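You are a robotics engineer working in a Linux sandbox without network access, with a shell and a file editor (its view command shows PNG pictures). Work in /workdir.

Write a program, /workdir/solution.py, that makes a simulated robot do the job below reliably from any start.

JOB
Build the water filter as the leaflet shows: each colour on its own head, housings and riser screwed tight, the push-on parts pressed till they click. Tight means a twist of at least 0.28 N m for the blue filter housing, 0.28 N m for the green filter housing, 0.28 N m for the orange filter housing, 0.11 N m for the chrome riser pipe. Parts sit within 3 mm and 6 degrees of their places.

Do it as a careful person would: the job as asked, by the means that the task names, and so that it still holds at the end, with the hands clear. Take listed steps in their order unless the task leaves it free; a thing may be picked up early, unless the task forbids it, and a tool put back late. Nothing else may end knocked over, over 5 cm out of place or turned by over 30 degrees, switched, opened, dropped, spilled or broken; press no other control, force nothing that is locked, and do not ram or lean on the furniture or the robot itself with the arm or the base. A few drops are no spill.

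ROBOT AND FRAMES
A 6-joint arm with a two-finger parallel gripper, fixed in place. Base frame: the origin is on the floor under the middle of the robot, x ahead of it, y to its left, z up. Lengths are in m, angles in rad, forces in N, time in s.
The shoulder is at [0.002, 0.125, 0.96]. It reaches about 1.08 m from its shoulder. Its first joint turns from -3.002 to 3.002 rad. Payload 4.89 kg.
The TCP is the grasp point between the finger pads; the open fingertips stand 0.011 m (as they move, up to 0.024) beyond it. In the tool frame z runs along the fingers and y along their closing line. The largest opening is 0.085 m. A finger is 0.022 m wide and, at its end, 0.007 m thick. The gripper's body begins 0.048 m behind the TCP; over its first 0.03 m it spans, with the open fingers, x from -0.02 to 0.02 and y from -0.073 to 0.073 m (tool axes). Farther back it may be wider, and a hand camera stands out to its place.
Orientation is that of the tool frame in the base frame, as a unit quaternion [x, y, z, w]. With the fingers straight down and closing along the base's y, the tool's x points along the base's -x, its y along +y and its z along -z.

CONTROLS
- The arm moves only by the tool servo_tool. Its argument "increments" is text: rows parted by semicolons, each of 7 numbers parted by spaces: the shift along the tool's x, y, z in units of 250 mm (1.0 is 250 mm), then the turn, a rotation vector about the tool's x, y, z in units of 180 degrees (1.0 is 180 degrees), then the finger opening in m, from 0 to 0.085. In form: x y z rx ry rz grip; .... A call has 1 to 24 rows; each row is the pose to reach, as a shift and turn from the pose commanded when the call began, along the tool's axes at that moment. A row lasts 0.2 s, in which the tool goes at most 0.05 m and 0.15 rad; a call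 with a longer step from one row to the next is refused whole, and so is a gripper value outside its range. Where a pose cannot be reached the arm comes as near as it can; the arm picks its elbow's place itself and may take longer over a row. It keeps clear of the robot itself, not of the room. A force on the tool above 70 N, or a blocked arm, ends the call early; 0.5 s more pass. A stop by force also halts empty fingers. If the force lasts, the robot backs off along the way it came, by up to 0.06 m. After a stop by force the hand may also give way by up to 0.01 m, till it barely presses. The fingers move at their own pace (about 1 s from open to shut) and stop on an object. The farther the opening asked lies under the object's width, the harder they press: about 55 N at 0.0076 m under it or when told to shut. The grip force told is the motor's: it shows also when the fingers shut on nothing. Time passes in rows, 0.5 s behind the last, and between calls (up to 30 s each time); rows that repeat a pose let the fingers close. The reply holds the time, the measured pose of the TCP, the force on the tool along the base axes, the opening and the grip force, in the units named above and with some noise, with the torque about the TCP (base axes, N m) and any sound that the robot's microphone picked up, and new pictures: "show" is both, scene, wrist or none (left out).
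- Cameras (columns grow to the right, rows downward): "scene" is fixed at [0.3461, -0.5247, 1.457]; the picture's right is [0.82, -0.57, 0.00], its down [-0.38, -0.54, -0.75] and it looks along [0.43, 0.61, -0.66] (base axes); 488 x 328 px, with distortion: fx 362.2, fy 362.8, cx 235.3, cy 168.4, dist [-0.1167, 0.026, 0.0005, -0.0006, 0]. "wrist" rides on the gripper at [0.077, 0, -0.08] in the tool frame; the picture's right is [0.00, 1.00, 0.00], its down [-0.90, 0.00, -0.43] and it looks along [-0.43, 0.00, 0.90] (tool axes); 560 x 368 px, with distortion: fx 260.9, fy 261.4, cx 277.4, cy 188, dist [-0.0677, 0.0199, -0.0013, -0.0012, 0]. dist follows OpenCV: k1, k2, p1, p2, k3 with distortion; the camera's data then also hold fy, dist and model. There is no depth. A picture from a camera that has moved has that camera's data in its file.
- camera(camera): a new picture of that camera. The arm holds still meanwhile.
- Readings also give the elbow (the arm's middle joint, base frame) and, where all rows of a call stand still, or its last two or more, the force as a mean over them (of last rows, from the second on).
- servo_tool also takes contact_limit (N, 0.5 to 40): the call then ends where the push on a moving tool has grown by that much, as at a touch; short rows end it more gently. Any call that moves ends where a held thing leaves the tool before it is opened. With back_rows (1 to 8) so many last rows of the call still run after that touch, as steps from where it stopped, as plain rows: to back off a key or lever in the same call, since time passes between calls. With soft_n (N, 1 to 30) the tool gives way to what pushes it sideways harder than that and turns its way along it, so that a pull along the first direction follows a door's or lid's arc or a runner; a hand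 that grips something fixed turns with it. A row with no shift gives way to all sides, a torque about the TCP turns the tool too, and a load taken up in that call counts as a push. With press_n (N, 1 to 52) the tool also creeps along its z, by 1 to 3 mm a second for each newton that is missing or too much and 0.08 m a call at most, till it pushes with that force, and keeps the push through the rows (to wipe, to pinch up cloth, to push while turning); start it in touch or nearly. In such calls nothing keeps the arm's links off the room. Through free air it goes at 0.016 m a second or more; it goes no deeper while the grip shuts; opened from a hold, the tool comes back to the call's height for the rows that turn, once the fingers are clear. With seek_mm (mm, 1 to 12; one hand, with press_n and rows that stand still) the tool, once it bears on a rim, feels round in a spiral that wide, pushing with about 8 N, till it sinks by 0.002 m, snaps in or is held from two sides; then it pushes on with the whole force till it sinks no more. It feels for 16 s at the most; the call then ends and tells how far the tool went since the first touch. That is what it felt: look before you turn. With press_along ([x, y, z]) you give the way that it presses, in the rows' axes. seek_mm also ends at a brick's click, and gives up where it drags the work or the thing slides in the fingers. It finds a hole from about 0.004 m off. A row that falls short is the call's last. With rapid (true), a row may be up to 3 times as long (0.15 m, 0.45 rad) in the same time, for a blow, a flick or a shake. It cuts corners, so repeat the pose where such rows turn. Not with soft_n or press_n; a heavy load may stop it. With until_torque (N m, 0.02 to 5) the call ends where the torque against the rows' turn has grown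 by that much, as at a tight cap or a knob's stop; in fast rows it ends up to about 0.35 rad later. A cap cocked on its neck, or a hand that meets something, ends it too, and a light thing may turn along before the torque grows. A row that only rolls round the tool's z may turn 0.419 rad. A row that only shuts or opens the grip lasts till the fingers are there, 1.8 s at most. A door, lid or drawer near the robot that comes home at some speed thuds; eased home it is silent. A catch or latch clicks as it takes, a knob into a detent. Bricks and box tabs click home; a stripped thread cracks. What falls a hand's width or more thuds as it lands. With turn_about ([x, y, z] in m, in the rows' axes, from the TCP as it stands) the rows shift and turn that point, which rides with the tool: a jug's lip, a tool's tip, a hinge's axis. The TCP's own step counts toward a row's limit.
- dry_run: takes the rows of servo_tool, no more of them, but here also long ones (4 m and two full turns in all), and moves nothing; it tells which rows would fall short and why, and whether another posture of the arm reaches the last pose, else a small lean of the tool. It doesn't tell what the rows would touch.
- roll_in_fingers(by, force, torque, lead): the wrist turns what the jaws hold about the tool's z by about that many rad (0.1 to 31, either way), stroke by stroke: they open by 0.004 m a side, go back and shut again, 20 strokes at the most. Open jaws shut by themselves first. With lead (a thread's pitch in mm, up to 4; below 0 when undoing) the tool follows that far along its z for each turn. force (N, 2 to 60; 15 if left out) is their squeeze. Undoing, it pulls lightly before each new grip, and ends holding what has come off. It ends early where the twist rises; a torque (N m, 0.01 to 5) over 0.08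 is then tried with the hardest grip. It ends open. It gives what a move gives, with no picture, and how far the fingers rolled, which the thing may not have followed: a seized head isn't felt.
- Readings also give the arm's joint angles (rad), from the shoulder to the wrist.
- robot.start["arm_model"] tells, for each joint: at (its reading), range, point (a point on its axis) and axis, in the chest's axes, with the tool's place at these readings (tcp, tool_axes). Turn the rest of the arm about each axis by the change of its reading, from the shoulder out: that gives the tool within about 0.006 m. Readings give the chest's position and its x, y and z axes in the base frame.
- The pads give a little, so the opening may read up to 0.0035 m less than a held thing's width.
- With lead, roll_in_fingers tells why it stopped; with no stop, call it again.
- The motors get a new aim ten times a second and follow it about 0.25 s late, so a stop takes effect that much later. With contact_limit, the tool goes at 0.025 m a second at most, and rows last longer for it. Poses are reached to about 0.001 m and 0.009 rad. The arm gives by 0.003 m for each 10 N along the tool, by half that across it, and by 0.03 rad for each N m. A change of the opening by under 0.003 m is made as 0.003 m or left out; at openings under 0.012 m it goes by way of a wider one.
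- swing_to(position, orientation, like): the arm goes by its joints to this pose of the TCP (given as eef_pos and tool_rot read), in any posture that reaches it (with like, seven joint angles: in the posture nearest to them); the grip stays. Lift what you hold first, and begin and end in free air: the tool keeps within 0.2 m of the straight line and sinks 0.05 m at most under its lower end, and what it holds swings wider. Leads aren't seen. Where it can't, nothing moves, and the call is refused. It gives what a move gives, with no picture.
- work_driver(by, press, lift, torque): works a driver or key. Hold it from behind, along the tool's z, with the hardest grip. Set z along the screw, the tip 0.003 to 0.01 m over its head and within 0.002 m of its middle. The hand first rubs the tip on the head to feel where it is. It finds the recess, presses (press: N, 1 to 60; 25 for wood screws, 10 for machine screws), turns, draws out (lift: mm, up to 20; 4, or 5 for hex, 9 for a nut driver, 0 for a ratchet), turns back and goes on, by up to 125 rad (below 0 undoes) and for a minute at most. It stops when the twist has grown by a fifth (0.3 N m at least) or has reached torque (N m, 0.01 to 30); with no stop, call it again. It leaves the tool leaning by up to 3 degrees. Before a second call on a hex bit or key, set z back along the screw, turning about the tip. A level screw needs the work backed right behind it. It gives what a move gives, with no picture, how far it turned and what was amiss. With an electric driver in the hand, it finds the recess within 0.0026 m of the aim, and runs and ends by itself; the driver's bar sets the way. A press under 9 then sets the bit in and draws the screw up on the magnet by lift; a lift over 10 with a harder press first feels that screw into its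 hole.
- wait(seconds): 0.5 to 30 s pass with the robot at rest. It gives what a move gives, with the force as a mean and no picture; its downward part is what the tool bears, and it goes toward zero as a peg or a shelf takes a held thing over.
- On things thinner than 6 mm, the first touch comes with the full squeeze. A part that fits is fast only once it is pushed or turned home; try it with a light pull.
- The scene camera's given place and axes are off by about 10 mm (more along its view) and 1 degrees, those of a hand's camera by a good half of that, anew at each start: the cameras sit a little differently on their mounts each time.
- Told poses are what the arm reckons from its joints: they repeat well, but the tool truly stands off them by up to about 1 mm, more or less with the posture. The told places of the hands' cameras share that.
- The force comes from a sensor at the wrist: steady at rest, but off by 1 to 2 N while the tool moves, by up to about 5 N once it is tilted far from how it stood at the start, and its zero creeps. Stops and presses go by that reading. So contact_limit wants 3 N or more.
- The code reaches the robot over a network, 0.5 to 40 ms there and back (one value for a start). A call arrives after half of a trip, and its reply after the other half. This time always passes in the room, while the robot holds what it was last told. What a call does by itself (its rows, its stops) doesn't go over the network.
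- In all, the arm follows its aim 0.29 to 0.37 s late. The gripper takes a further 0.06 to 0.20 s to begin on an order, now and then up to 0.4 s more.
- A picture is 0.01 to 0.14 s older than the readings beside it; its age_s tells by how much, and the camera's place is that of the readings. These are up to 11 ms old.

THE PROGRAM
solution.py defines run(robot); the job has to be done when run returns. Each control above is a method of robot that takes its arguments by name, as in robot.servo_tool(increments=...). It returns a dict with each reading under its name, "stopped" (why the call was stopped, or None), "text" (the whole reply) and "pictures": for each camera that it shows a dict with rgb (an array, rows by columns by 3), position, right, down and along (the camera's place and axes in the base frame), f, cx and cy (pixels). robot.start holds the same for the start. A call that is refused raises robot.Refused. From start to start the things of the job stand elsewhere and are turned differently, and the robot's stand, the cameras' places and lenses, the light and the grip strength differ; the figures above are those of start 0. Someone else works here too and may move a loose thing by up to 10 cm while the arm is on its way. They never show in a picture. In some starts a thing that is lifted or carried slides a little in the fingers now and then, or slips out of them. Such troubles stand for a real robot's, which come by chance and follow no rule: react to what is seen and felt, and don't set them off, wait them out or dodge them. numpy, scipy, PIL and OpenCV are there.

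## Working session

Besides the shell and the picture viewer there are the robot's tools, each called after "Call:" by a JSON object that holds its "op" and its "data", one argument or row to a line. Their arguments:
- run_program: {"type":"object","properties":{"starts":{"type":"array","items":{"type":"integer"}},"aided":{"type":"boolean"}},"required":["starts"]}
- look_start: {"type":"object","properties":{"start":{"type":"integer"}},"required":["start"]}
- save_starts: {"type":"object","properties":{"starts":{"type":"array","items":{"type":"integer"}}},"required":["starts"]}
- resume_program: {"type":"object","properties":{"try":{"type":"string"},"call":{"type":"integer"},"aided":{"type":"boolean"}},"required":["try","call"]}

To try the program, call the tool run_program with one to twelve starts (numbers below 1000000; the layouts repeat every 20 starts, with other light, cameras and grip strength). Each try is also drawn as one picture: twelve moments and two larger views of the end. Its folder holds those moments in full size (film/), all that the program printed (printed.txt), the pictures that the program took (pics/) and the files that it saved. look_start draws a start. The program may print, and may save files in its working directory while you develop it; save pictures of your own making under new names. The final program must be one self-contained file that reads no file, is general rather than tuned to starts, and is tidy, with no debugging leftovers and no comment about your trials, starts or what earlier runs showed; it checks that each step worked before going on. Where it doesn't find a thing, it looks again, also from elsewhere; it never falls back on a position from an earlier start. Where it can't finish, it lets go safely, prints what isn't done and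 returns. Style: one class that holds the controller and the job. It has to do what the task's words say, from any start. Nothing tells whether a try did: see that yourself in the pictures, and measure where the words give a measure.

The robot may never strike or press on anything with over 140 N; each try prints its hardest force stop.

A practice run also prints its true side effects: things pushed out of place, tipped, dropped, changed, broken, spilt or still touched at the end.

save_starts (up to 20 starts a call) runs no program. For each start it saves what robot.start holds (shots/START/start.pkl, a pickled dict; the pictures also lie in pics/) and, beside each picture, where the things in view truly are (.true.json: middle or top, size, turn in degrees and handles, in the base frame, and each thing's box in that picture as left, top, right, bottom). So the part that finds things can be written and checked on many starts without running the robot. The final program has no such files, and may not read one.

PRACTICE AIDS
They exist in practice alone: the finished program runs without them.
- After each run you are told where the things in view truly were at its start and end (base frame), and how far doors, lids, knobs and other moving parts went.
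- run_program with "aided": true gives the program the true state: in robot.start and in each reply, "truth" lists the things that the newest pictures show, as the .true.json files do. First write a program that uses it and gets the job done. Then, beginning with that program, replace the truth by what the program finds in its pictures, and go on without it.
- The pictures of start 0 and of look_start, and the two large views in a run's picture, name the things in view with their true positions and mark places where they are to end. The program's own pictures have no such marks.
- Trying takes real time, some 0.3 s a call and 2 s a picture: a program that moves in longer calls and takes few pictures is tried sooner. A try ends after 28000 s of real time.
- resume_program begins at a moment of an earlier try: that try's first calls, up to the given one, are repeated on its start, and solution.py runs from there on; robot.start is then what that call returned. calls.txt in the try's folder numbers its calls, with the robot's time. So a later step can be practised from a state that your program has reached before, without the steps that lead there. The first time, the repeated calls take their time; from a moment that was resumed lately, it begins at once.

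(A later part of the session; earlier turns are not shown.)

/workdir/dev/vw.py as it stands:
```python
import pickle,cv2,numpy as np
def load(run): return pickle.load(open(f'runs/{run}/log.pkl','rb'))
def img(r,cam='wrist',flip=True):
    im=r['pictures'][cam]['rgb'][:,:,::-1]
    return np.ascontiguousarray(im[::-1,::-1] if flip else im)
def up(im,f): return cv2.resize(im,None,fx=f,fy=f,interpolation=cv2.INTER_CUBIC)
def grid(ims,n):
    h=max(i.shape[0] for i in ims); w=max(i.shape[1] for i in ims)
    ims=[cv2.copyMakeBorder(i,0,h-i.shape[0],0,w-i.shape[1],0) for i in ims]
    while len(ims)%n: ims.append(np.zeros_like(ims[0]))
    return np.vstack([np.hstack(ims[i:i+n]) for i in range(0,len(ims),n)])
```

```bash
cd /workdir && cat src/b_parts.py
```

```text
def colour_map(view, name):
    """How much each pixel looks like a named surface, from 0 to 1."""
    if name not in view.maps:
        if name in HUES:
            match, saturation = hue_match(view.image / view.white, name)
            view.maps[name] = match * np.clip((saturation - HUES[name][2]) / 0.2, 0, 1)
        else:
            window = int(0.04 * view.focal[0] / max(view.camera[2, 3] - view.table, 0.15)) * 2 + 1
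            around = np.log(cv2.medianBlur(np.uint8(view.image), window) + np.float32(12))
            change = np.log(view.image + 12) - around
            light = change.mean(2)
            contrast = cv2.morphologyEx(light, cv2.MORPH_GRADIENT, np.ones((5, 5)))
            grey = np.clip((change[..., 2] - change[..., 0] - 0.04) / 0.12, 0, 1)
            view.maps.update(black=np.clip((-light - 0.3) / 0.35, 0, 1), grey=grey,
                             chrome=np.minimum(np.clip((contrast - 0.25) / 0.6, 0, 0.75) + 0.6 * grey, 1),
                             rim=np.clip((contrast - 0.06) / 0.12, 0, 1))
    return view.maps[name]


def skin_points(solids, spacing):
    """Points all over the solids' flanks and ends."""
    points = []
    for solid in solids:
        span, radius = solid[3:6] - solid[:3], solid[6:8].max()
        spokes = circle(max(6, int(2 * np.pi * radius / spacing)))[:, :2] @ np.array(across(unit(span)))
        for t in np.linspace(0, 1, int(norm(span) / spacing) + 2):
            r = solid[6] + (solid[7] - solid[6]) * t
            for ring in np.arange(r, 0, -spacing) if t in (0, 1) else (r,):
                points.append(solid[:3] + span * t + spokes * ring)
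    return np.vstack(points)


def paint_out(view, clouds):
    """A copy of the view in which these convex clouds of points count as not seen."""
    clear = view.clear.copy()
    for cloud in clouds:
        hull = cv2.convexHull(np.int32(project(view, cloud)))
        cv2.fillConvexPoly(clear, hull, 0)
        cv2.polylines(clear, [hull], True, 0, 4)
    return SimpleNamespace(**{**vars(view), "clear": clear})


CELL = 2 * MM


def stencil(layers, margin):
    """What a thing looks like from above: for each group of solids its height and a weight mask.

    The mask is positive on the solids and negative in a band round them.
    """
    clouds = [skin_points(solids, MM) for solids in layers]
    half = int(max(norm(c[:, :2], axis=1).max() for c in clouds) / CELL) + 6
    masks = np.zeros((len(clouds), 2 * half + 1, 2 * half + 1), bool)
    for mask, cloud in zip(masks, clouds):
        mask[tuple(np.round(cloud[:, 1::-1] / CELL).astype(int).T + half)] = True
    away = np.array([ndimage.distance_transform_edt(~mask) for mask in masks])
    result = []
    for i, cloud in enumerate(clouds):
        band = (away.argmin(0) == i) & (away[i] > margin) & (away[i] <= margin + 2)
        top = cloud[:, 2].max()
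        height = top - min(0.3 * np.ptp(cloud[:, 2]), 5 * MM)
        result.append((height, np.float32(masks[i] / masks[i].sum() - band / max(band.sum(), 1)) / len(clouds)))
    return result


# ---------------------------------------------------------------------------------------- parts
BASE_HEIGHT = 32 * MM
BASE_HALF = np.array([155, 60]) * MM
HEAD_X = {"blue": -92, "green": -9, "orange": 74}
HEAD_Y, DOT_Y, HEAD_TOP = 16, -26, 15
DOTS = np.vstack([lathe([(0, 0.2, 7, 7)], (x, DOT_Y, 0)) for x in HEAD_X.values()])
BASE_PEGS = np.vstack([lathe([(0, HEAD_TOP, 23, 23), (HEAD_TOP, 27, 6, 6)], (x, HEAD_Y, 0)) for x in HEAD_X.values()]
                      + [lathe([(0, height, r, r)], at) for at, r, height in
                         (((-133, -34, 0), 5, 10.5), ((33, -41, 0), 4.5, 12), ((132, -4, 0), 6, 13))])
RING_RADIUS, CORD = 25.15 * MM, 2 * MM
TRAY_FLOOR, TRAY_RIM, POST_TOP = 6 * MM, 14 * MM, 23 * MM
POSTS = np.vstack([lathe([(6, 23, 22.8, 22.8)], (x, -81, 0)) for x in (-76, 0, 76)])
TRAY_PEGS = np.vstack([lathe([(6, 16, 4.5, 4.5)], (x, 79, 0)) for x in (-70, 0, 75)])
TRAY_HALVES = {"fittings": np.array([120, 125]) * MM, "housings": np.array([120, 110]) * MM}
SPOUT_BEND = [(0, 0, 36), (0, 0, 54), (0, -3.7, 63), (0, -12, 66.5), (0, -44, 66.5), (0, -52, 63), (0, -55, 55),
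              (0, -55, 42)]
ELBOW = np.vstack([lathe([(0, 28.5, 9.5, 9.5), (28.5, 30, 9.5, 8.5)]),
                   lathe([(0, 20, 6.4, 6.4), (20, 25, 4, 4)], (0, 0, 22.5), -Y)])
SPOUT_BODY = lathe([(0, 34, 12.5, 12.5), (34, 36, 12.5, 10.5)])


def kind(edges, patches, radius, length, bulk=None, **more):
    """A kind of part: the solids whose edges show, those that show its colour, and those it fills."""
    return SimpleNamespace(edges=edges, patches=patches, bulk=edges if bulk is None else bulk,
                           radius=radius * MM, length=length * MM, **more)


KINDS = {
    "knob": kind(lathe([(0, 21, 11.8, 11.8), (21, 22, 11.8, 10.8)]), [lathe([(0, 22, 11.5, 11.5)])], 12, 22),
    "elbow": kind(ELBOW, [ELBOW], 9.5, 30),
    "ring": kind(None, [tube(circle(24)[np.arange(-1, 24)] * 25.15 + 2 * Z, 1.5)], 27.2, 4,
                 bulk=tube(circle(24)[np.arange(-1, 24)] * 25.15 + 2 * Z, 2)),
    "cartridge": kind(lathe([(0, 14, 17.5, 17.5), (14, 68, 17, 17), (68, 76.5, 17.5, 17.5), (76.5, 78, 17.5, 16)]),
                      [lathe([(0, 14, 17, 17)]), lathe([(68, 78, 17, 17)])], 17.5, 78),
    "riser": kind(lathe([(0, 19, 12.8, 12.8), (19, 22, 12.8, 8), (22, 118, 8, 8), (118, 130, 4.4, 4.4)]),
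                  [lathe([(0, 22, 12.8, 12.8)]), lathe([(85, 122, 8, 8)])], 13, 130),
    "housing": kind(lathe([(0, 22, 27.3, 27.3), (92, 102, 26.8, 26.8), (102, 105, 26.8, 24), (105, 113, 4.5, 4.5)]),
                    [lathe([(0, 22, 27, 27)]), lathe([(92, 105, 26.5, 26.5)])], 27.3, 105,
                    bulk=lathe([(0, 105, 27.3, 27.3), (105, 113, 4.5, 4.5)])),
    "cap": kind(lathe([(0, 14, 9, 9), (14, 15, 9, 8)]), [lathe([(0, 15, 8.5, 8.5)])], 9, 15),
    "spout": kind(np.vstack([SPOUT_BODY, tube(SPOUT_BEND, 3.5)]), [lathe([(0, 36, 10, 10)]), tube(SPOUT_BEND[1:], 3.5)], 12.5, 36,
                  bulk=np.vstack([SPOUT_BODY, tube(SPOUT_BEND, 5)])),
}
ARMED = ("elbow", "spout")


def stances(name):
    """The ways a part rests on a level floor at the origin, and the turns about the vertical to try."""
    shape, turns = KINDS[name], np.arange(36) * np.pi / 18
    found = [(np.eye(4), turns if name in ARMED else [0.0])]
    if name != "ring":
        for roll in {"elbow": (0.16, np.pi - 0.16), "spout": (0.07, np.pi - 0.07)}.get(name, (0.0,)):
            R = rot(np.pi / 2 * Y) @ rot((np.pi + roll) * Z)
            found.append((pose([-shape.length / 2, 0, shape.radius], R), turns))
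    return found
```

```bash
cd /workdir && cat src/c_arm.py src/d_find.py
```

```text
class FilterBuilder:
    """The arm's controller and the job."""

    def __init__(self, robot):
        self.robot = robot
        self.reply = robot.start
        self.grip = 0.085
        model = robot.start["arm_model"]
        self.joints = [i for i, (low, high) in enumerate(model["range"]) if high > low]
        chest = np.array(robot.start["chest position"])
        self.limits = np.array(model["range"])[self.joints]
        self.rest_angles = np.array(model["at"])[self.joints]
        self.rest_points = np.array(model["point"])[self.joints] + chest
        self.rest_axes = unit(np.array(model["axis"])[self.joints])
        self.rest_tool = pose(np.array(model["tcp"]) + chest, self.tool[:3, :3])
        self.correction = np.eye(4)  # from the camera's told pose to its true one
        self.white = np.ones(3, np.float32)
        self.base, self.table = None, 0.0
        self.trays = {}
        self.parts = [SimpleNamespace(name=name, colour=colour, pose=None, seat=None) for name, colour in (
            *(("housing", c) for c in HEAD_X), *(("cartridge", c) for c in HEAD_X), *[("cap", "red")] * 3,
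            *[("ring", "black")] * 3, ("knob", "black"), ("riser", "chrome"), ("spout", "chrome"), ("elbow", "grey"))]
        self.mount = inv(self.tool) @ self.make_view(robot.start).told

    # ------------------------------------------------------------------------------ kinematics
    @property
    def tool(self):
        return pose(self.reply["eef_pos"], Rotation.from_quat(self.reply["tool_rot"]).as_matrix())

    @property
    def angles(self):
        return np.array(self.reply["joint angles"])[self.joints]

    def forward(self, angles):
        """The tool's pose, and a point on each joint's axis with that axis."""
        T, points, axes = np.eye(4), [], []
        for axis, point, change in zip(self.rest_axes, self.rest_points, angles - self.rest_angles):
            points.append(apply(T, point))
            axes.append(T[:3, :3] @ axis)
            R = rot(axis * change)
            T = T @ pose(point - R @ point, R)
        return T @ self.rest_tool, np.array(points), np.array(axes)

    def solve(self, T):
        """Joint angles for a pose in the arm's present posture, or None if it is out of easy reach."""
        angles = self.rest_angles.copy()
        turn = azimuth(T[:3, 3]) - azimuth(self.rest_tool[:3, 3])
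        angles[0] += turn
        angles[5] += turn - wrap(yaw_and_lean(T[:3, :3])[0] - yaw_and_lean(self.rest_tool[:3, :3])[0])
        for _ in range(25):
            now, points, axes = self.forward(angles)
            error = np.r_[T[:3, 3] - now[:3, 3], 0.3 * rotvec(T[:3, :3] @ now[:3, :3].T)]
            if norm(error) < 0.3 * MM:
                angles[5] = wrap(angles[5])
                inside = (angles > self.limits[:, 0] + 0.2).all() and (angles < self.limits[:, 1] - 0.2).all()
                return angles if inside and angles[2] > 0.33 else None
            J = np.vstack([np.cross(axes, now[:3, 3] - points).T, 0.3 * axes.T])
            step = np.linalg.solve(J.T @ J + 1e-4 * np.eye(6), J.T @ error)
            angles += step * min(1, 0.4 / abs(step).max())
        return None

    def within_reach(self, T):
        """The pose, leant outward and turned as little as the arm needs; None if that doesn't help."""
        outward = np.cross(unit(T[:3, 3] * [1, 1, 0]), Z)
        for lean, turn in itertools.product(np.arange(0, 0.9, 0.1), (0, 0.35, -0.35)):
            leant = pose(T[:3, 3], rot(outward * lean) @ T[:3, :3] @ rot(turn * Z))
            if self.solve(leant) is not None:
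                return leant
        return None

    def arc(self, start, goal):
        """Poses along a straight line, turning the way round that keeps the last joint in its range."""
        (yaw0, lean0), (yaw1, lean1) = yaw_and_lean(start[:3, :3]), yaw_and_lean(goal[:3, :3])
        q0, q1 = (self.angles if q is None else q for q in (self.solve(start), self.solve(goal)))
        turn = wrap(yaw1 - yaw0, (q1[0] - q1[5]) - (q0[0] - q0[5]))
        shift = goal[:3, 3] - start[:3, 3]
        count = int(max(norm(shift) / 0.045, (abs(turn) + norm(lean1 - lean0)) / 0.135)) + 1
        return [pose(start[:3, 3] + s * shift, hanging(yaw0 + s * turn, lean0 + s * (lean1 - lean0)))
                for s in np.arange(1, count + 1) / count]

    # ---------------------------------------------------------------------------------- motion
    def servo(self, rows, **options):
        """Runs rows of (shift, rotation vector) in the tool's axes; returns why it stopped early."""
        text = "; ".join(" ".join(f"{v:.6f}" for v in (*row[:3] / 0.25, *row[3:] / np.pi, self.grip)) for row in rows)
        self.reply = self.robot.servo_tool(increments=text, **options)
        return self.reply["stopped"]

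    def follow(self, poses, step=0.046, turn=0.14, **options):
        """Goes through the poses; returns why it stopped early. Losing the grip doesn't stop it."""
        path, last = [], self.tool
        for goal in poses:
            shift, spin = goal[:3, 3] - last[:3, 3], rotvec(last[:3, :3].T @ goal[:3, :3])
            count = int(max(norm(shift) / step, norm(spin) / turn)) + 1
            path += [pose(last[:3, 3] + s * shift, last[:3, :3] @ rot(s * spin))
                     for s in np.arange(1, count + 1) / count]
            last = goal
        path.append(last)
        while path:
            steps = [inv(self.tool) @ T for T in path[:24]]
            rows = [np.r_[T[:3, 3], rotvec(T[:3, :3])] for T in steps]
            lead = int(max(norm(rows[0][:3]) / 0.049, norm(rows[0][3:]) / 0.148))
            if lead:
                path.insert(0, self.tool @ nudge(rows[0] / (lead + 1)))
                continue
            if self.servo(rows, **options):
                return self.reply["text"]
            path = path[24:]
        return None

        self.grip = float(np.clip(opening, 0, 0.085))
        self.servo([np.zeros(6)] * 3)
        return self.reply["opening"]

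    def travel(self, goal):
        return self.follow(self.arc(self.tool, goal))

    # --------------------------------------------------------------------------------- looking
    def make_view(self, reply):
        picture = reply["pictures"]["wrist"]
        U, _, V = np.linalg.svd(np.array([picture["right"], picture["down"], picture["along"]]).T)
        told = pose(picture["position"], U @ V)
        view = SimpleNamespace(image=cv2.GaussianBlur(np.float32(picture["rgb"]), (0, 0), 0.7),
                               focal=np.array([picture["f"], picture.get("fy", picture["f"])]),
                               centre=np.array([picture["cx"], picture["cy"]]),
                               dist=np.array(picture.get("dist", np.zeros(5)), float),
                               told=told, camera=told @ self.correction, tool=self.tool,
                               opening=self.reply["opening"], white=self.white, table=self.table, maps={})
        self.mask_fingers(view)
        return view

    @staticmethod
    def mask_fingers(view):
        view.clear = np.zeros(view.image.shape[:2], np.float32)
        view.clear[3:-3, 3:-3] = 1
        for side in (-1, 1):
            links = np.array([b[:3] + b[3] * d for b in linkage_balls(view.opening) if b[1] * side > 0
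                              for d in (X, Y, -Y, Z)])
            for points in (finger_points(view.opening, side), links):
                hull = cv2.convexHull(np.int32(project(view, apply(view.tool, points))))
                cv2.fillConvexPoly(view.clear, hull, 0)
                cv2.polylines(view.clear, [hull], True, 0, 7)

    def snap(self):
        return self.make_view(self.robot.camera(camera="wrist"))

    def viewpoint(self, target, distance, yaw, lean=(0, 0, 0)):
        """The tool's pose that shows the target from this far, just clear of the fingertips."""
        R = hanging(yaw, lean)
        camera = self.mount @ self.correction
        return pose(target - R @ (camera[:3, 3] + distance * camera[:3, :3] @ unit(Z - 0.12 * Y)), R)

    def view_from(self, target, distance, yaw, lean=(0, 0, 0)):
        outward = np.cross(unit(target * [1, 1, 0]), Z)
        for more in np.arange(0, 0.8, 0.1):
            T = self.viewpoint(target, distance, yaw, lean + more * outward)
            if self.solve(T) is not None:
                self.travel(T)
                break
        return self.snap()

    # -------------------------------------------------------------------------------- the base
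    def spot_base(self, view, radius, y, height):
        """The base's pose from three round marks in a row, blue, green and orange, or None."""
        spots = [round_spots(view, colour) for colour in HEAD_X]
        if not all(len(s) for s in spots):
            return None
        eye = view.camera[:3, 3]
        rays = [on_plane(view, s[:, :2], eye[2] - 1) - eye for s in spots]
        sizes = [s[:, 2] / view.focal[0] * (r @ view.camera[:3, 2]) for s, r in zip(spots, rays)]
        blue, green, orange = rays[0][:, None, None], rays[1][None, :, None], rays[2][None, None]
        depth = (HEAD_X["orange"] - HEAD_X["blue"]) * MM / (norm(orange - blue, axis=-1) + 1e-6)
        error = norm((blue + orange) / 2 - green, axis=-1) * depth / (4 * MM)
        for size in np.ix_(*sizes):
            error = error + abs(np.log(size * depth / radius)) / 0.3
        error = error + np.maximum(depth - 0.8, 0) / 0.03
        if self.base is not None:
            error = error + abs(eye[2] - depth - height - self.base[2, 3]) / 0.03
        i, j, k = np.unravel_index(error.argmin(), error.shape)
        if error[i, j, k] > 3.5:
            return None
        R = rot(azimuth(rays[2][k] - rays[0][i]) * Z)
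        return pose(eye + rays[1][j] * depth[i, 0, k] - R @ [HEAD_X["green"] * MM, y * MM, height], R)

    def find_base(self):
        """Looks down on the work top from several places until the three heads show."""
        height = self.tool[2, 3] + 0.08
        self.follow([shifted(self.tool, 0.08 * Z)])
        for reach, bearing in itertools.product((0.56, 0.68, 0.45), (0.25, -0.15, 0.65, -0.55)):
            self.travel(pose(reach * heading(bearing) + height * Z, hanging(bearing - 0.25)))
            base = self.spot_base(self.snap(), 24 * MM, HEAD_Y, 12 * MM)
            if base is not None and self.calibrate(base):
                return
        raise RuntimeError("the filter base was not found")

    def calibrate(self, base):
        """Finds the base's pose and the camera's true place on the hand from the base's three dots."""
        dots = DOTS[:, :3]
        ahead, side = azimuth(base[:3, 1]), -base[:3, 0]
        x = np.r_[base[:3, 3], azimuth(base[:3, 0]), np.zeros(6)]
        first, spread = x.copy(), np.array([0.03, 0.03, 0.03, 0.1] + [0.02] * 3 + [0.03] * 3)
        views, marks = [], []

        def model(y):
            return pose(y[:3], rot(y[3] * Z)), nudge(y[4:])

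        def misses(y):
            T, correction = model(y)
            return np.concatenate([project(v, apply(T, dot), v.told @ correction) - pixel
                                   for v, dot, pixel in marks] + [(y - first) / spread])

        for distance, turn, lean in ((0.3, 0, 0), (0.27, 0.7, 0), (0.24, 1.4, 0), (0.26, 2.4, -0.2), (0.23, 0, -0.45),
                                     (0.2, 0, 0), (0.27, 0, 0.3), (0.27, -0.7, 0), (0.23, -1.4, 0)):
            T, self.correction = model(x)
            view = self.view_from(apply(T, dots[1]), distance, ahead + turn, lean * side)
            views.append(view)
            for colour, dot in zip(HEAD_X, dots):
                spots, place = round_spots(view, colour), apply(T, dot)
                radius = 7 * MM * view.focal[0] / norm(place - view.camera[:3, 3])
                spots = spots[abs(np.log(spots[:, 2] / radius)) < 0.4]
                off = norm(spots[:, :2] - project(view, place), axis=1)
                if len(spots) and off.min() < 3 * radius:
                    marks.append((view, dot, spots[off.argmin(), :2]))
            x = least_squares(misses, x, loss="soft_l1", x_scale=spread).x
        x, found = fit(views, model, x, spread, (3, 2, 1.5), solids=DOTS)
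        print('cal', len(marks), found, np.round(x, 4))
        if len(marks) < 15 or found < 0.3:
            self.correction = np.eye(4)
            return False
        self.base, self.correction = model(x)
        self.table = self.base[2, 3] - BASE_HEIGHT
        bare = apply(self.base, [(u * MM, -0.04, 0) for u in (-105, -70, -50, -30, 0, 60, 90, 120)])
        white = np.median(np.vstack([sample(v.image, project(v, bare)) for v in views]), axis=0)
        self.white = np.float32(white / white.max())
        return True

    def survey_views(self):
        """Pictures of the whole bench, in rows along the base."""
        ahead = azimuth(self.base[:3, 1])
        xs = np.linspace(-0.38, 0.38, 6)
        spots = [(x, -0.11) for x in xs] + [(x, 0.05) for x in xs[::-1]]
        return [self.view_from(apply(self.base, [x, y, -BASE_HEIGHT]), 0.33, ahead) for x, y in spots]

    # ------------------------------------------------------------------------- finding the parts
    def search(self, views, colour, layers, turns, floor, area, margin=1.0, count=3):
        """Slides and turns a thing's look from above over the bench; returns the best (score, pose).

        The views are laid over each other at the height of each layer, where only what truly is
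        at that height agrees with itself. area is (middle, half width, half depth) along the base.
        """
        frame = pose([*area[0][:2], floor], self.base[:3, :3])
        xs, ys = (np.arange(-half, half, CELL, dtype=np.float32) for half in area[1:])
        cells = np.stack([*np.meshgrid(xs, ys), np.zeros((len(ys), len(xs)))], -1)
        scores = np.zeros((len(turns), len(ys), len(xs)), np.float32)
        for height, mask in stencil(layers, margin):
            coarse = apply(frame, cv2.resize(cells, None, fx=0.25, fy=0.25) + height * Z)
            total, weight = 0.0, 0.2
            for view in views:
                pixels = cv2.resize(np.float32(project(view, coarse)), scores.shape[:0:-1])
                seen = cv2.remap(view.clear, pixels, None, cv2.INTER_LINEAR)
                total = total + seen * cv2.remap(colour_map(view, colour), pixels, None, cv2.INTER_LINEAR)
                weight = weight + seen
            middle = (len(mask) // 2,) * 2
            for score, turn in zip(scores, turns):
                turned = cv2.warpAffine(mask, cv2.getRotationMatrix2D(middle, -np.degrees(turn), 1), mask.shape)
                score += cv2.filter2D(total / weight, -1, turned, borderType=cv2.BORDER_CONSTANT)
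        found = []
        for _ in range(count):
            k, j, i = np.unravel_index(scores.argmax(), scores.shape)
            found.append((float(scores[k, j, i]), frame @ pose(cells[j, i], rot(turns[k] * Z))))
            alike = abs(wrap(np.array(turns) - turns[k])) < 0.7
            scores[alike, max(j - 6, 0):j + 7, max(i - 6, 0):i + 7] = -1
        return found

    def settle(self, views, name, T, spread, reaches=(5, 3, 2, 1.5), blockers=()):
        """Fits a part's pose to the views; spread is along and about the part's own axes."""
        middle = pose(KINDS[name].length / 2 * Z)
        x, found = fit(views, lambda y: (T @ middle @ nudge(y) @ inv(middle), self.correction), np.zeros(6),
                       spread, reaches, blockers, KINDS[name].edges)
        return T @ middle @ nudge(x) @ inv(middle), found

    @staticmethod
    def likeness(views, name, colour, T, blockers=()):
        """How much of the part's visible skin has its colour."""
        points = apply(T, skin_points(np.vstack(KINDS[name].patches), 3 * MM))
        own, values = placed(T, KINDS[name].bulk if name != "ring" else KINDS[name].patches[0]), []
        for view in views:
            seen = in_sight(view, points, blockers) & ~hidden(own, points, view.camera[:3, 3], skin=1.2 * MM)
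            values += list(sample(colour_map(view, colour), project(view, points[seen])))
        return float(np.sum(values) / max(len(values), 10))

    @staticmethod
    def best_views(views, point, count):
        """The views that show a point from nearest."""
        shown = [v for v in views if in_sight(v, point + 0.012 * circle(4)).all()]
        return sorted(shown, key=lambda v: norm(v.camera[:3, 3] - point))[:count]

    @staticmethod
    def resting_spread(name, T):
        if tilt(T) < 0.8:
            return [4 * MM, 4 * MM, 3 * MM, 0.004, 0.004, 0.15 if name in ARMED else 1e-4]
        return [4 * MM] * 3 + ([0.1, 0.05, 0.1] if name in ARMED else [0.08, 0.08, 1e-4])

    def candidates(self, views, part, floors, area, count):
        """Poses at which the views seem to show the part, as (score, pose), the best first."""
        name, found = part.name, []
        for floor, (stance, turns) in itertools.product(floors, stances(name)):
            layers = [placed(stance, patch) for patch in KINDS[name].patches]
            if stance[2, 2] > 0.5 and name in ("cartridge", "housing"):
                layers = layers[-1:]
            margin = 2.0 if part.colour == "chrome" else 1.0
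            for score, T in self.search(views, part.colour, layers, turns, floor, area, margin, count):
                if score > 0.12:
                    T = T @ stance
                    near = self.best_views(views, apply(T, KINDS[name].length / 2 * Z), 4)
                    T, edges = self.settle(near, name, T, self.resting_spread(name, T))
                    like = self.likeness(near, name, part.colour, T)
                    found.append((edges * like * np.sqrt(score), T, (score, edges, like)))
        return sorted(found, key=lambda f: -f[0])

    def bulk(self, part):
        return placed(part.pose, KINDS[part.name].bulk)

    def clouds(self, part):
        return [skin_points(solid[None], 5 * MM) for solid in self.bulk(part)]

    def locate(self, views, wanted, area, on_base=False):
        """Sets the poses of the wanted parts that show in the area; the others get none."""
        for part in wanted:
            part.pose = None
        known = [c for p in self.parts if p.pose is not None for c in self.clouds(p)]
        if on_base:
            known += [skin_points(solid[None], 5 * MM) for solid in placed(self.base, np.vstack([BASE_PEGS, DOTS]))]
        else:
            known.append(apply(self.base, list(itertools.product(*np.outer(BASE_HALF, (-1, 1)), (-BASE_HEIGHT, 0.012)))))
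        views = [paint_out(view, known) for view in views]
        for (name, _), group in itertools.groupby(wanted, lambda p: (p.name, p.colour)):
            group = list(group)
            floors = [self.base[2, 3] if on_base else self.table + 4 * MM]
            if name == "ring":
                floors.append(floors[0] + 13 * MM)
            found = self.candidates(views, group[0], floors, area, len(group) + (4 if name in ARMED else 2))
            for part in group:
                taken = [self.bulk(p) for p in self.parts if p.pose is not None]
                found = [f for f in found if f[0] > 0.07 and all(
                    solid_distance(solids, apply(f[1], KINDS[name].patches[0][:, :6].reshape(-1, 2, 3).mean(1))).min()
                    > 0.5 * min(KINDS[name].radius, 2 * CORD if name == "ring" else 1) for solids in taken)]
                if found:
                    part.pose = found[0][1]
                    part.dbg = found[0][0], found[0][2], [(round(f[0], 2), f[1]) for f in found[1:4]]
                    views = [paint_out(view, self.clouds(part)) for view in views]

    def find_trays(self, views, area):
        """The two trays, by their rims; the fittings' tray also by its three posts."""
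        for name, half in TRAY_HALVES.items():
            corners = (half / MM - 1.5) * np.array([(1, 1), (-1, 1), (-1, -1), (1, -1), (1, 1)])
            layers = [tube(np.c_[corners, np.full(5, 11.0)], 1.5)]
            if name == "fittings":
                layers.append(np.vstack([tube(circle(24)[np.arange(-1, 24)] * 24 + post[3:6] / MM - 3 * Z, 1.5)
                                         for post in POSTS]))
            turns = np.radians(np.arange(0, 360 if name == "fittings" else 180, 2))
            hits = self.search(views, "rim", layers, turns, self.table, area, margin=3.0, count=8)
            hits = [(s, T) for s, T in hits if all(norm(T[:2, 3] - o[:2, 3]) > 0.15
                                                   for n, o in self.trays.items() if n != name)]
            self.dbg = getattr(self, 'dbg', []) + [[round(s, 2) for s, T in hits[:2]]]
            if hits and hits[0][0] > 0.2:
                self.trays[name] = hits[0][1]
        if "fittings" in self.trays:
            T = self.trays["fittings"]
            tops = POSTS.copy()
            tops[:, 2] = tops[:, 5] - 0.2 * MM
            x, found = fit(self.best_views(views, apply(T, POSTS[1, 3:6]), 4),
                           lambda y: (T @ pose([y[0], y[1], 0], rot(y[2] * Z)), self.correction),
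                           np.zeros(3), (3 * MM, 3 * MM, 0.02), (3, 2, 1.5), solids=tops)
            self.trays["fittings"] = T @ pose([x[0], x[1], 0], rot(x[2] * Z))
```

```bash
cd /workdir && ls dev runs | head -120 && cat dev/hook.py dev/rp.py dev/main_survey.py dev/t6.py
```

```text
dev:
__pycache__
_all.py
base.py
cal0.pkl
cal1.pkl
cal2.pkl
cal3.pkl
cal4.pkl
cal5.pkl
cal6.pkl
cal7.pkl
cal8.pkl
cal9.pkl
ex.py
hook.py
main_survey.py
o.sh
rp.py
sheet.py
sv
t1.py
t2.py
t3.py
t4.py
t5.py
t6.py
vis.py
vw.py
which.py
z.py

runs:
002_start2
003_start2
004_start2
005_start0
005_start1
005_start2
005_start3
005_start4
005_start5
005_start6
005_start7
005_start8
005_start9
006_start0
007_start0
008_start1
009_start0
009_start1
009_start2
009_start3
010_start2
010_start3
011_start3
012_start0
012_start1
013_start3
014_start0
014_start1
015_start0
015_start1
015_start2
016_start0
016_start1
016_start2
016_start3
017_start0
017_start1
018_start1
019_start1
020_start1
021_start1
022_start1
023_start0
023_start1
024_start10
024_start11
024_start12
024_start13
024_start2
024_start3
024_start4
024_start5
024_start6
024_start7
024_start8
024_start9
025_start14
025_start15
025_start16
025_start17
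025_start18
025_start19


# ---- dev hook
import pickle as _pk, traceback as _tb
class _Proxy:
    def __init__(s, robot):
        s.r = robot; s.start = robot.start; s.Refused = robot.Refused; s.log = [('start', {}, s.slim(robot.start))]
    def slim(s, r):
        r = dict(r)
        if r.get('pictures'):
            r['pictures'] = {k: {**v, 'rgb': cv2.imencode('.png', v['rgb'])[1]} for k, v in r['pictures'].items()}
        return r
    def __getattr__(s, name):
        def call(**kw):
            r = getattr(s.r, name)(**kw); s.log.append((name, kw, s.slim(r))); return r
        return call
def run(robot):
    p = _Proxy(robot)
    try:
        _main(p)
    finally:
        _pk.dump(p.log, open('log.pkl', 'wb'))
"""replay of logged runs"""
import sys,pickle,cv2,numpy as np,glob,importlib.util
sys.path.insert(0,'/workdir/dev')
np.set_printoptions(suppress=True,linewidth=200,precision=4)
from vw import grid,up
def module(parts=None):
    import types
    m=types.ModuleType('sol'); src=''.join(open(f).read() for f in sorted(glob.glob('/workdir/src/*.py'))); open('/workdir/dev/_all.py','w').write(src); exec(compile(src,'/workdir/dev/_all.py','exec'),m.__dict__); return m
def fat(r):
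    r=dict(r)
    if r.get('pictures'): r['pictures']={k:{**v,'rgb':cv2.imdecode(v['rgb'],1)} for k,v in r['pictures'].items()}
    return r
class Replay:
    class Refused(Exception): pass
    def __init__(s,run):
        s.log=pickle.load(open(glob.glob(f'/workdir/runs/{run}/log.pkl')[0],'rb')); s.start=fat(s.log[0][2]); s.i=0
    def __getattr__(s,name):
        def call(**kw):
            s.i+=1; n,k,r=s.log[s.i]
            assert n==name,(s.i,n,name)
            return fat(r)
        return call
def bgr(v): return np.ascontiguousarray(np.uint8(v.image)[::-1,::-1,::-1])
def survey(S,s):
    import types
    d=pickle.load(open(f'/workdir/dev/sv/{s}.pkl','rb')); b=S.FilterBuilder(types.SimpleNamespace(start=fat(d['start']))); b.base=d['base']; b.correction=d['corr']; b.table=b.base[2,3]-.032; b.white=d.get('white',b.white); V=[]
    for r in d['replies']: b.reply=r; V.append(b.make_view(fat(r)))
    return b,V,d['truth']
def _main(robot):
    b = FilterBuilder(robot); b.find_base(); b.survey_views()
import sys,time; sys.path.insert(0,'/workdir/dev')
from rp import *
S=module()
NAMES={('cartridge','blue'):'sediment',('cartridge','green'):'carbon',('cartridge','orange'):'mineral',('housing','blue'):'blue f',('housing','green'):'green f',('housing','orange'):'orange f',('cap','red'):'cap',('ring','black'):'sealing',('knob','black'):'knob',('elbow','grey'):'elbow',('riser','chrome'):'riser',('spout','chrome'):'spout'}
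MID={'cartridge':(0,0,.039),'housing':(0,0,.0565),'cap':(0,0,.0075),'ring':(0,0,.002),'knob':(0,0,.011),'elbow':(0,-.0075,.015),'riser':(0,0,.065),'spout':(0,-.0235,.036)}
def err(tr,b,name,colour,T):
    off=np.r_[b.base[:2,3]-tr[0]['centre'][:2],0]
    c=[t for t in tr if NAMES[name,colour] in t['name']]
    if not c: return -1
    return min(np.linalg.norm(S.apply(T,MID[name])-off-t['centre'])*1000+50*(abs(t['tilt']-np.degrees(S.tilt(T)))>30) for t in c)
if __name__=='__main__':
  for s in map(int,sys.argv[1:]):
    b,V,tr=survey(S,s); area=(b.base[:3,3],.56,.27); t0=time.time()
    b.find_trays(V,area); b.locate(V,b.parts,area)
    ring=np.array([t for t in tr if 'sealing' in t['name']][1]['centre'])+np.r_[b.base[:2,3]-tr[0]['centre'][:2],0]
    print(s,'%.0fs'%(time.time()-t0),b.dbg,(1000*S.apply(S.inv(b.trays['fittings']),ring))[:2].round(),' '.join(p.name[:3]+(' NONE' if p.pose is None else ' %d%s'%(100*p.dbg[0],(lambda e:'' if e<3.5 else '!e%d'%e)(err(tr,b,p.name,p.colour,p.pose)))) for p in b.parts),flush=True)
    pickle.dump((b.trays,[p.pose for p in b.parts]),open(f'/workdir/dev/sv/f{s}.pkl','wb'))
```

View /workdir/start0/pics/000_scene.png

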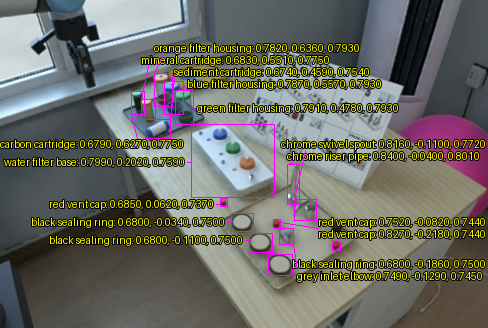

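```bash
cd /workdir && cat dev/ex.py; echo ------; cat dev/base.py | head -120; ls runs/021_start1 runs/022_start1
```

```text
import sys; sys.path.insert(0,'/workdir/dev')
from base import down,Kin
from vis import *
np.set_printoptions(suppress=True,linewidth=200,precision=4)
def tip(w): return .011+np.sqrt(.0567**2-(.037-(.085-w)/2)**2)-.043
mm=lambda a:np.array(a)/1000
M={'cart':lathe(mm([(0,14,17.5,17.5),(14,68,17,17),(68,76.5,17.5,17.5),(76.5,78,17.5,16)])),
 'hous':lathe(mm([(0,22,27.3,27.3),(92,102,26.8,26.8),(102,105,26.8,24),(105,112,4.5,4.5),(112,113,4.5,3.5)])),
 'cap':lathe(mm([(0,14,9,9),(14,15,9,8)])),'knob':lathe(mm([(0,20,11.8,11.8),(20,21,11.8,10.8)])),
 'ring':lathe(mm([(1.9,2.1,27.2,27.2)])),
 'riser':lathe(mm([(18.8,19,12.8,12.8),(19,22,12.8,8),(117.8,118,8,8),(129.8,130,3.4,3.4)])),
 'elbow':lathe(mm([(0,28.5,9.5,9.5),(28.5,30,9.5,8.5)]))+lathe(mm([(0,20,6.4,6.4),(20,25,4,4)]),(0,0,.0225),(0,-1,0)),
 'spout':lathe(mm([(0,34,12.5,12.5),(34,36,12.5,10.5)]))+tube(mm([[0,0,36],[0,0,54],[0,-3.7,63],[0,-12,66.5],[0,-44,66.5],[0,-52,63],[0,-55,55],[0,-55,42]]),.003)}
M={k:np.array(v) for k,v in M.items()}
class X:
    def __init__(s,robot,start):
        s.robot=robot; s.r=robot.start; s.grip=0.085; s.log=[]
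        y=pickle.load(open(f'/workdir/dev/cal{start}.pkl','rb')); s.D=delta(y[4:10]); s.B=pose(y[:3],rv([0,0,y[3]]))
        s.tr=pickle.load(open(f'/workdir/runs/005_start{start}/log.pkl','rb'))[0][1]['truth']
    @property
    def T(s): return pose(s.r['eef_pos'],Rot.from_quat(s.r['tool_rot']).as_matrix())
    def call(s,name,**kw):
        s.r=getattr(s.robot,name)(**kw); return s.r
    def say(s,tag):
        r=s.r; extra=[l for l in r['text'].split('\n') if l.split(':')[0] not in('clock','eef_pos','tool_rot','force','moment','opening','finger_force','joint angles','elbow','chest position','chest axes',"joints allow a turn about the tool's z of")]
        print(tag,'t',r['clock'],r['eef_pos'],'F',r['force'],'M',r['moment'],'w',r['opening'],r['finger_force'],'|',' / '.join(extra))
    def rel(s,rows,**kw):
        return s.call('servo_tool',increments='; '.join(' '.join('%.6f'%v for v in [*(np.array(r[:3])/.25),*(np.array(r[3:6])/np.pi),s.grip]) for r in rows),**kw)
    def move(s,p,R=None,step=.045,hold=1,**kw):
        while True:
            T=s.T; d=T[:3,:3].T@(np.array(p)-T[:3,3]); w=np.zeros(3) if R is None else cv2.Rodrigues(T[:3,:3].T@R)[0].ravel()
            n=max(1,int(np.ceil(max(np.linalg.norm(d)/step,np.linalg.norm(w)/.13))))
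            rows=[np.r_[d,w]*min(1,i/n) for i in range(1,n+1+hold)]
            s.rel(rows[:24],**kw)
            if s.r['stopped'] or n<=24: return s.r
    def fine(s,p,R):
        s.move(p,R)
        for i in range(3):
            e=s.T[:3,3]-p; w=cv2.Rodrigues(s.T[:3,:3].T@R)[0].ravel()
            if np.linalg.norm(e)<.0004 and np.linalg.norm(w)<.005: break
            s.rel([np.r_[-0.6*s.T[:3,:3].T@e,0.6*w]]*2)
    def by(s,d,**kw): return s.move(s.T[:3,3]+d,**kw)
    def g(s,w,n=1): s.grip=w; return s.rel([np.zeros(6)]*n)
    def look(s,name=''):
        r=s.robot.camera(camera='wrist'); s.log.append((name,{**s.r,**r})); v=View(r); v.T=v.told@s.D; s.now=r.get('truth'); pickle.dump(s.log,open('log.pkl','wb')); return v
    def near(s,name,p=None):
        c=[t for t in s.now if name in t['name']]
        if p is not None: c.sort(key=lambda t:np.linalg.norm(np.array(t['centre'])-p))
        return {k:c[0][k] for k in('centre','yaw','tilt','foot_top_z')} if c else None
    def locate(s,kind,T0,V,prior=(.003,.003,.0005,1e-4,1e-4,1e-4)):
        x,m,fr=fit(V,lambda x:(M[kind],T0@delta(x),s.D),np.zeros(6),prior=prior); print('fit',kind,x*1000,'%.2f %.2f'%(m,fr)); return T0@delta(x)
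    def pick(s,kind,p,zt,w,squeeze,opening,R=down()):
        s.grip=opening; s.move([*s.T[:2,3],1.0]); s.move([p[0],p[1],1.0],R); s.move([p[0],p[1],zt+tip(w)+.06],R)
        P=s.locate(kind,pose(p),[s.look('pre')]); g=np.r_[P[:2,3],zt+tip(w)]
        s.fine(g+[0,0,.03],R); s.move(g,R,contact_limit=6); s.say('down'); s.g(squeeze,3); s.say('grip')
        H=np.linalg.inv(s.T)@P
        s.by([0,0,.03],step=.01); s.move([*s.T[:2,3],1.0]); s.say('lift')
        return H
    def hover(s,kind,H,G,h,R=down()):
        p=G-R@H[:3,3]+[0,0,h]; s.move([*p[:2],1.0],R); s.fine(p,R); v=s.look('hover')
        P=s.locate(kind,s.T@H,[v],prior=(.002,.002,.0005,.003,.003,1e-4)); H=np.linalg.inv(s.T)@P
        s.fine(G-R@H[:3,3]+[0,0,h],R); s.say('hover'); return H
    def probe(s,H,G,n,dz=.001,fmax=45):
        f0=np.array(s.r['force'])
        for i in range(n):
            s.rel([[0,0,dz,0,0,0]]*3); 
            print('   ',np.round(1000*((s.T@H)[:3,3]-G),1),np.round(np.array(s.r['force'])-f0,1),s.r.get('sound',''),s.r['stopped'] or '')
            if len(s.r['text'].split('\n'))>13: s.say('EXTRA')
            if abs(s.r['force'][2]-f0[2])>fmax: break
import builtins
def print(*a):
    with open('out.txt','a') as f: builtins.print(*a,file=f)
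Z=np.array([0,0,1.])
def offset(x):
    b=[t for t in x.tr if 'base' in t['name']][0]['centre']; return np.r_[x.B[:2,3]-b[:2],0]
def track(x,poses,step=.002,astep=.04,**kw):
    """follow world poses, going on after a 'left the tool' stop"""
    a=x.T; W=[]
    for b in poses:
        w=cv2.Rodrigues(a[:3,:3].T@b[:3,:3])[0].ravel(); n=max(1,int(np.ceil(max(np.linalg.norm(b[:3,3]-a[:3,3])/step,np.linalg.norm(w)/astep))))
        W+=[pose(a[:3,3]+(b[:3,3]-a[:3,3])*i/n,a[:3,:3]@rv(w*i/n)) for i in range(1,n+1)]; a=b
    W.append(W[-1])
    import re
    while W:
        Ti=np.linalg.inv(x.T); x.rel([np.r_[(Ti@w)[:3,3],cv2.Rodrigues((Ti@w)[:3,:3])[0].ravel()] for w in W[:24]],**kw)
        if x.r['stopped'] and 'left' not in x.r['text']: x.say('STOP'); return
        W=W[int(re.search(r'in row (\d+)',x.r['text']).group(1)) if x.r['stopped'] else 24:]
def ringfit(views,T0,reaches=(14,8,4,2,2),prior=(.01,.01,.01,.3,.3,1e-3)):
    a=np.arange(72)*np.pi/36; C=np.c_[np.cos(a),np.sin(a),0*a]*.02515; Tn=np.c_[-np.sin(a),np.cos(a),0*a]
    x=np.zeros(6); pr=1/np.array(prior)**2
    for reach in reaches:
        T=T0@delta(x); obs=[]
        for v in views:
            P=app(T,C); uv=v.proj(P); t=v.proj(app(T,C+1e-4*Tn))-uv; t/=np.linalg.norm(t,axis=1)[:,None]; n=np.c_[-t[:,1],t[:,0]]
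            hw=v.f[0]*.002/((P-v.T[:3,3])@v.T[:3,2]); s=np.arange(-reach,reach+.01,.25); g=np.log(v.im.max(2)+15)
            def at(k):
                q=uv[:,None]+n[:,None]*(s[None]+k[:,None])[...,None]; return ndimage.map_coordinates(g,[q[...,1],q[...,0]],order=1,mode='nearest')
            l=at(-hw-1)-at(-hw+1); r=at(hw+1)-at(hw-1)
            sc=np.sqrt(np.clip(l,0,9)*np.clip(r,0,9))*np.exp(-.5*(s/reach)**2); j=sc.argmax(1)
            obs.append((v,uv+n*s[j][:,None],n,np.clip(sc.max(1)/.3-.2,0,1)))
        res=lambda x:np.concatenate([((v.proj(app(T0@delta(x),C))-e)*n).sum(1) for v,e,n,w in obs])
        W=np.concatenate([o[-1] for o in obs]); r=res(x); J=np.array([(res(x+1e-5*d)-r)/1e-5 for d in np.eye(6)]).T; dx=np.zeros(6)
        for k in range(8):
            rr=r+J@dx; w=W/(1+(rr/(.25*reach))**2); dx=-np.linalg.solve((J.T*w)@J+np.diag(pr),(J.T*w)@r+pr*x)
        x=x+dx
    T=T0@delta(x); print('   ringfit',np.round(1000*T[:3,3],1),np.round(T[:3,2],3),'tilt %.1f'%np.degrees(np.arccos(T[2,2])),'inl %.2f'%np.mean(W*(abs(rr)<1))); return T
def turn(a,b):
    c=np.cross(a,b); s=np.linalg.norm(c); return rv(c/max(s,1e-9)*np.arctan2(s,a@b))
def lying(x,start,name,kind,c):
    L=pickle.load(open(f'/workdir/runs/005_start{start}/log.pkl','rb')); V=[View(r) for n,r in L if kind in n][:3]; t=truth(L,name)[0]; best=[]
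    for k in range(4):
        for sg in (1,-1):
            R=rv([0,0,np.radians(t['yaw']+90*k)])@rv([0,np.pi/2,0])@rv([0,0,(0 if sg>0 else np.pi)])
            T0=pose(np.array(t['centre'])+offset(x)-R@c,R)
            y,m,fr=fit(V,lambda y:(M[kind],T0@delta(y),x.D),np.zeros(6),prior=[.003]*3+[.05,.05,.3]); best.append((fr,T0@delta(y)))
    return max(best,key=lambda b:b[0])[1]
def split(R):
    L=turn(-Z,R[:,2]); Y=L.T@R; return np.arctan2(-Y[1,0],-Y[0,0]),cv2.Rodrigues(L)[0].ravel()
def go(x,T,**kw):
    y0,l0=split(x.T[:3,:3]); y1,l1=split(T[:3,:3]); p0=x.T[:3,3]
    az=lambda p:np.arctan2(p[1],p[0]-.06)-.2
    wrap=lambda a,c:(a-c+np.pi)%(2*np.pi)-np.pi+c
    y0=wrap(y0,az(p0)); y1=wrap(y1,az(T[:3,3])); n=int(max(abs(y1-y0),np.linalg.norm(l1-l0))/.5)+1
    track(x,[pose(p0+(T[:3,3]-p0)*s,rv(l0+(l1-l0)*s)@down(y0+(y1-y0)*s)) for s in np.arange(1,n+1)/n],step=.045,astep=.13,**kw)
------
import numpy as np, cv2, pickle, os, time
from scipy.spatial.transform import Rotation as Rot

def down(yaw=0.0, pitch=0.0):
    """Tool pointing down; yaw about world z; pitch>0 swings the fingers forward."""
    return Rot.from_euler('z', yaw).as_matrix() @ Rot.from_euler('y', -pitch).as_matrix() @ np.diag([-1., 1., -1.])

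class Arm:
    def __init__(self, robot):
        self.robot = robot
        self.r = robot.start
        self.p = np.array(self.r['eef_pos']); self.R = Rot.from_quat(self.r['tool_rot']).as_matrix()
        self.grip = min(0.085,self.r['opening'])
        self.log=[]
    def meas(self):
        return np.array(self.r['eef_pos']), Rot.from_quat(self.r['tool_rot']).as_matrix()
    def rows(self, poses, **kw):
        txt=[]
        for p,R,g in poses:
            d=self.R.T@(p-self.p)/0.25; w=Rot.from_matrix(self.R.T@R).as_rotvec()/np.pi
            txt.append(' '.join('%.6f'%v for v in [*d,*w,g]))
        self.r=self.robot.servo_tool(increments='; '.join(txt), **kw)
        if self.r['stopped'] or 'press_n' in kw or 'soft_n' in kw:
            self.p,self.R=self.meas()
        else:
            self.p,self.R=np.array(poses[-1][0]),poses[-1][1]
        self.grip=poses[-1][2]
        return self.r
    def move(self, p, R=None, grip=None, step=0.045, astep=0.13, hold=0, **kw):
        p=np.array(p,float); R=self.R if R is None else R; g=self.grip if grip is None else grip
        p0,R0=self.p.copy(),self.R.copy()
        w=Rot.from_matrix(R0.T@R).as_rotvec()
        n=max(1,int(np.ceil(max(np.linalg.norm(p-p0)/step,np.linalg.norm(w)/astep))))
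        poses=[(p0+(p-p0)*i/n,R0@Rot.from_rotvec(w*i/n).as_matrix(),g) for i in range(1,n+1)]+[(p,R,g)]*hold
        while poses:
            r=self.rows(poses[:24],**kw); poses=poses[24:]
            if r['stopped']: print('STOP',r['stopped']); break
        return r
    def shot(self,cam='wrist',name=None):
        r=self.robot.camera(camera=cam)
        self.log.append((name,r))
        return r

class Kin:
    def __init__(self,start):
        m=start['arm_model']; use=[i for i,r in enumerate(m['range']) if r[1]>r[0]]
        self.use=use; o=np.array(start['chest position'])
        self.q0=np.array(m['at'])[use]; self.lim=np.array(m['range'])[use]
        self.pt=np.array(m['point'])[use]+o; ax=np.array(m['axis'])[use]; self.ax=ax/np.linalg.norm(ax,axis=1)[:,None]
        self.tcp=np.array(m['tcp'])+o; self.axes=Rot.from_quat(start['tool_rot']).as_matrix()
    def fk(self,q):
        R=np.eye(3); t=np.zeros(3); pts=[];axs=[]
        for a,p,d in zip(self.ax,self.pt,q-self.q0):
            pts.append(R@p+t); axs.append(R@a)
            S=cv2.Rodrigues(a*d)[0]
            t=t+R@(p-S@p); R=R@S
        return R@self.tcp+t,R@self.axes,np.array(pts),np.array(axs)
    def ik(self,p,R,q):
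        q=q.copy()
        for i in range(40):
            p1,R1,pts,axs=self.fk(q)
            e=np.r_[p-p1,0.3*cv2.Rodrigues(R@R1.T)[0].ravel()]
            if np.linalg.norm(e)<1e-4: break
            J=np.vstack([np.cross(axs,p1-pts).T,0.3*axs.T])
            d=np.linalg.solve(J.T@J+1e-4*np.eye(6),J.T@e)
            q+=d*min(1,0.4/np.abs(d).max())
        else: return None
        if (q<self.lim[:,0]+0.05).any() or (q>self.lim[:,1]-0.05).any() or q[2]<0.25: return None
        return q
runs/021_start1:
calls.txt
film
film.png
log.pkl
out.txt
pics
printed.txt
solution.py

runs/022_start1:
calls.txt
film
film.png
log.pkl
out.txt
pics
printed.txt
solution.py
```

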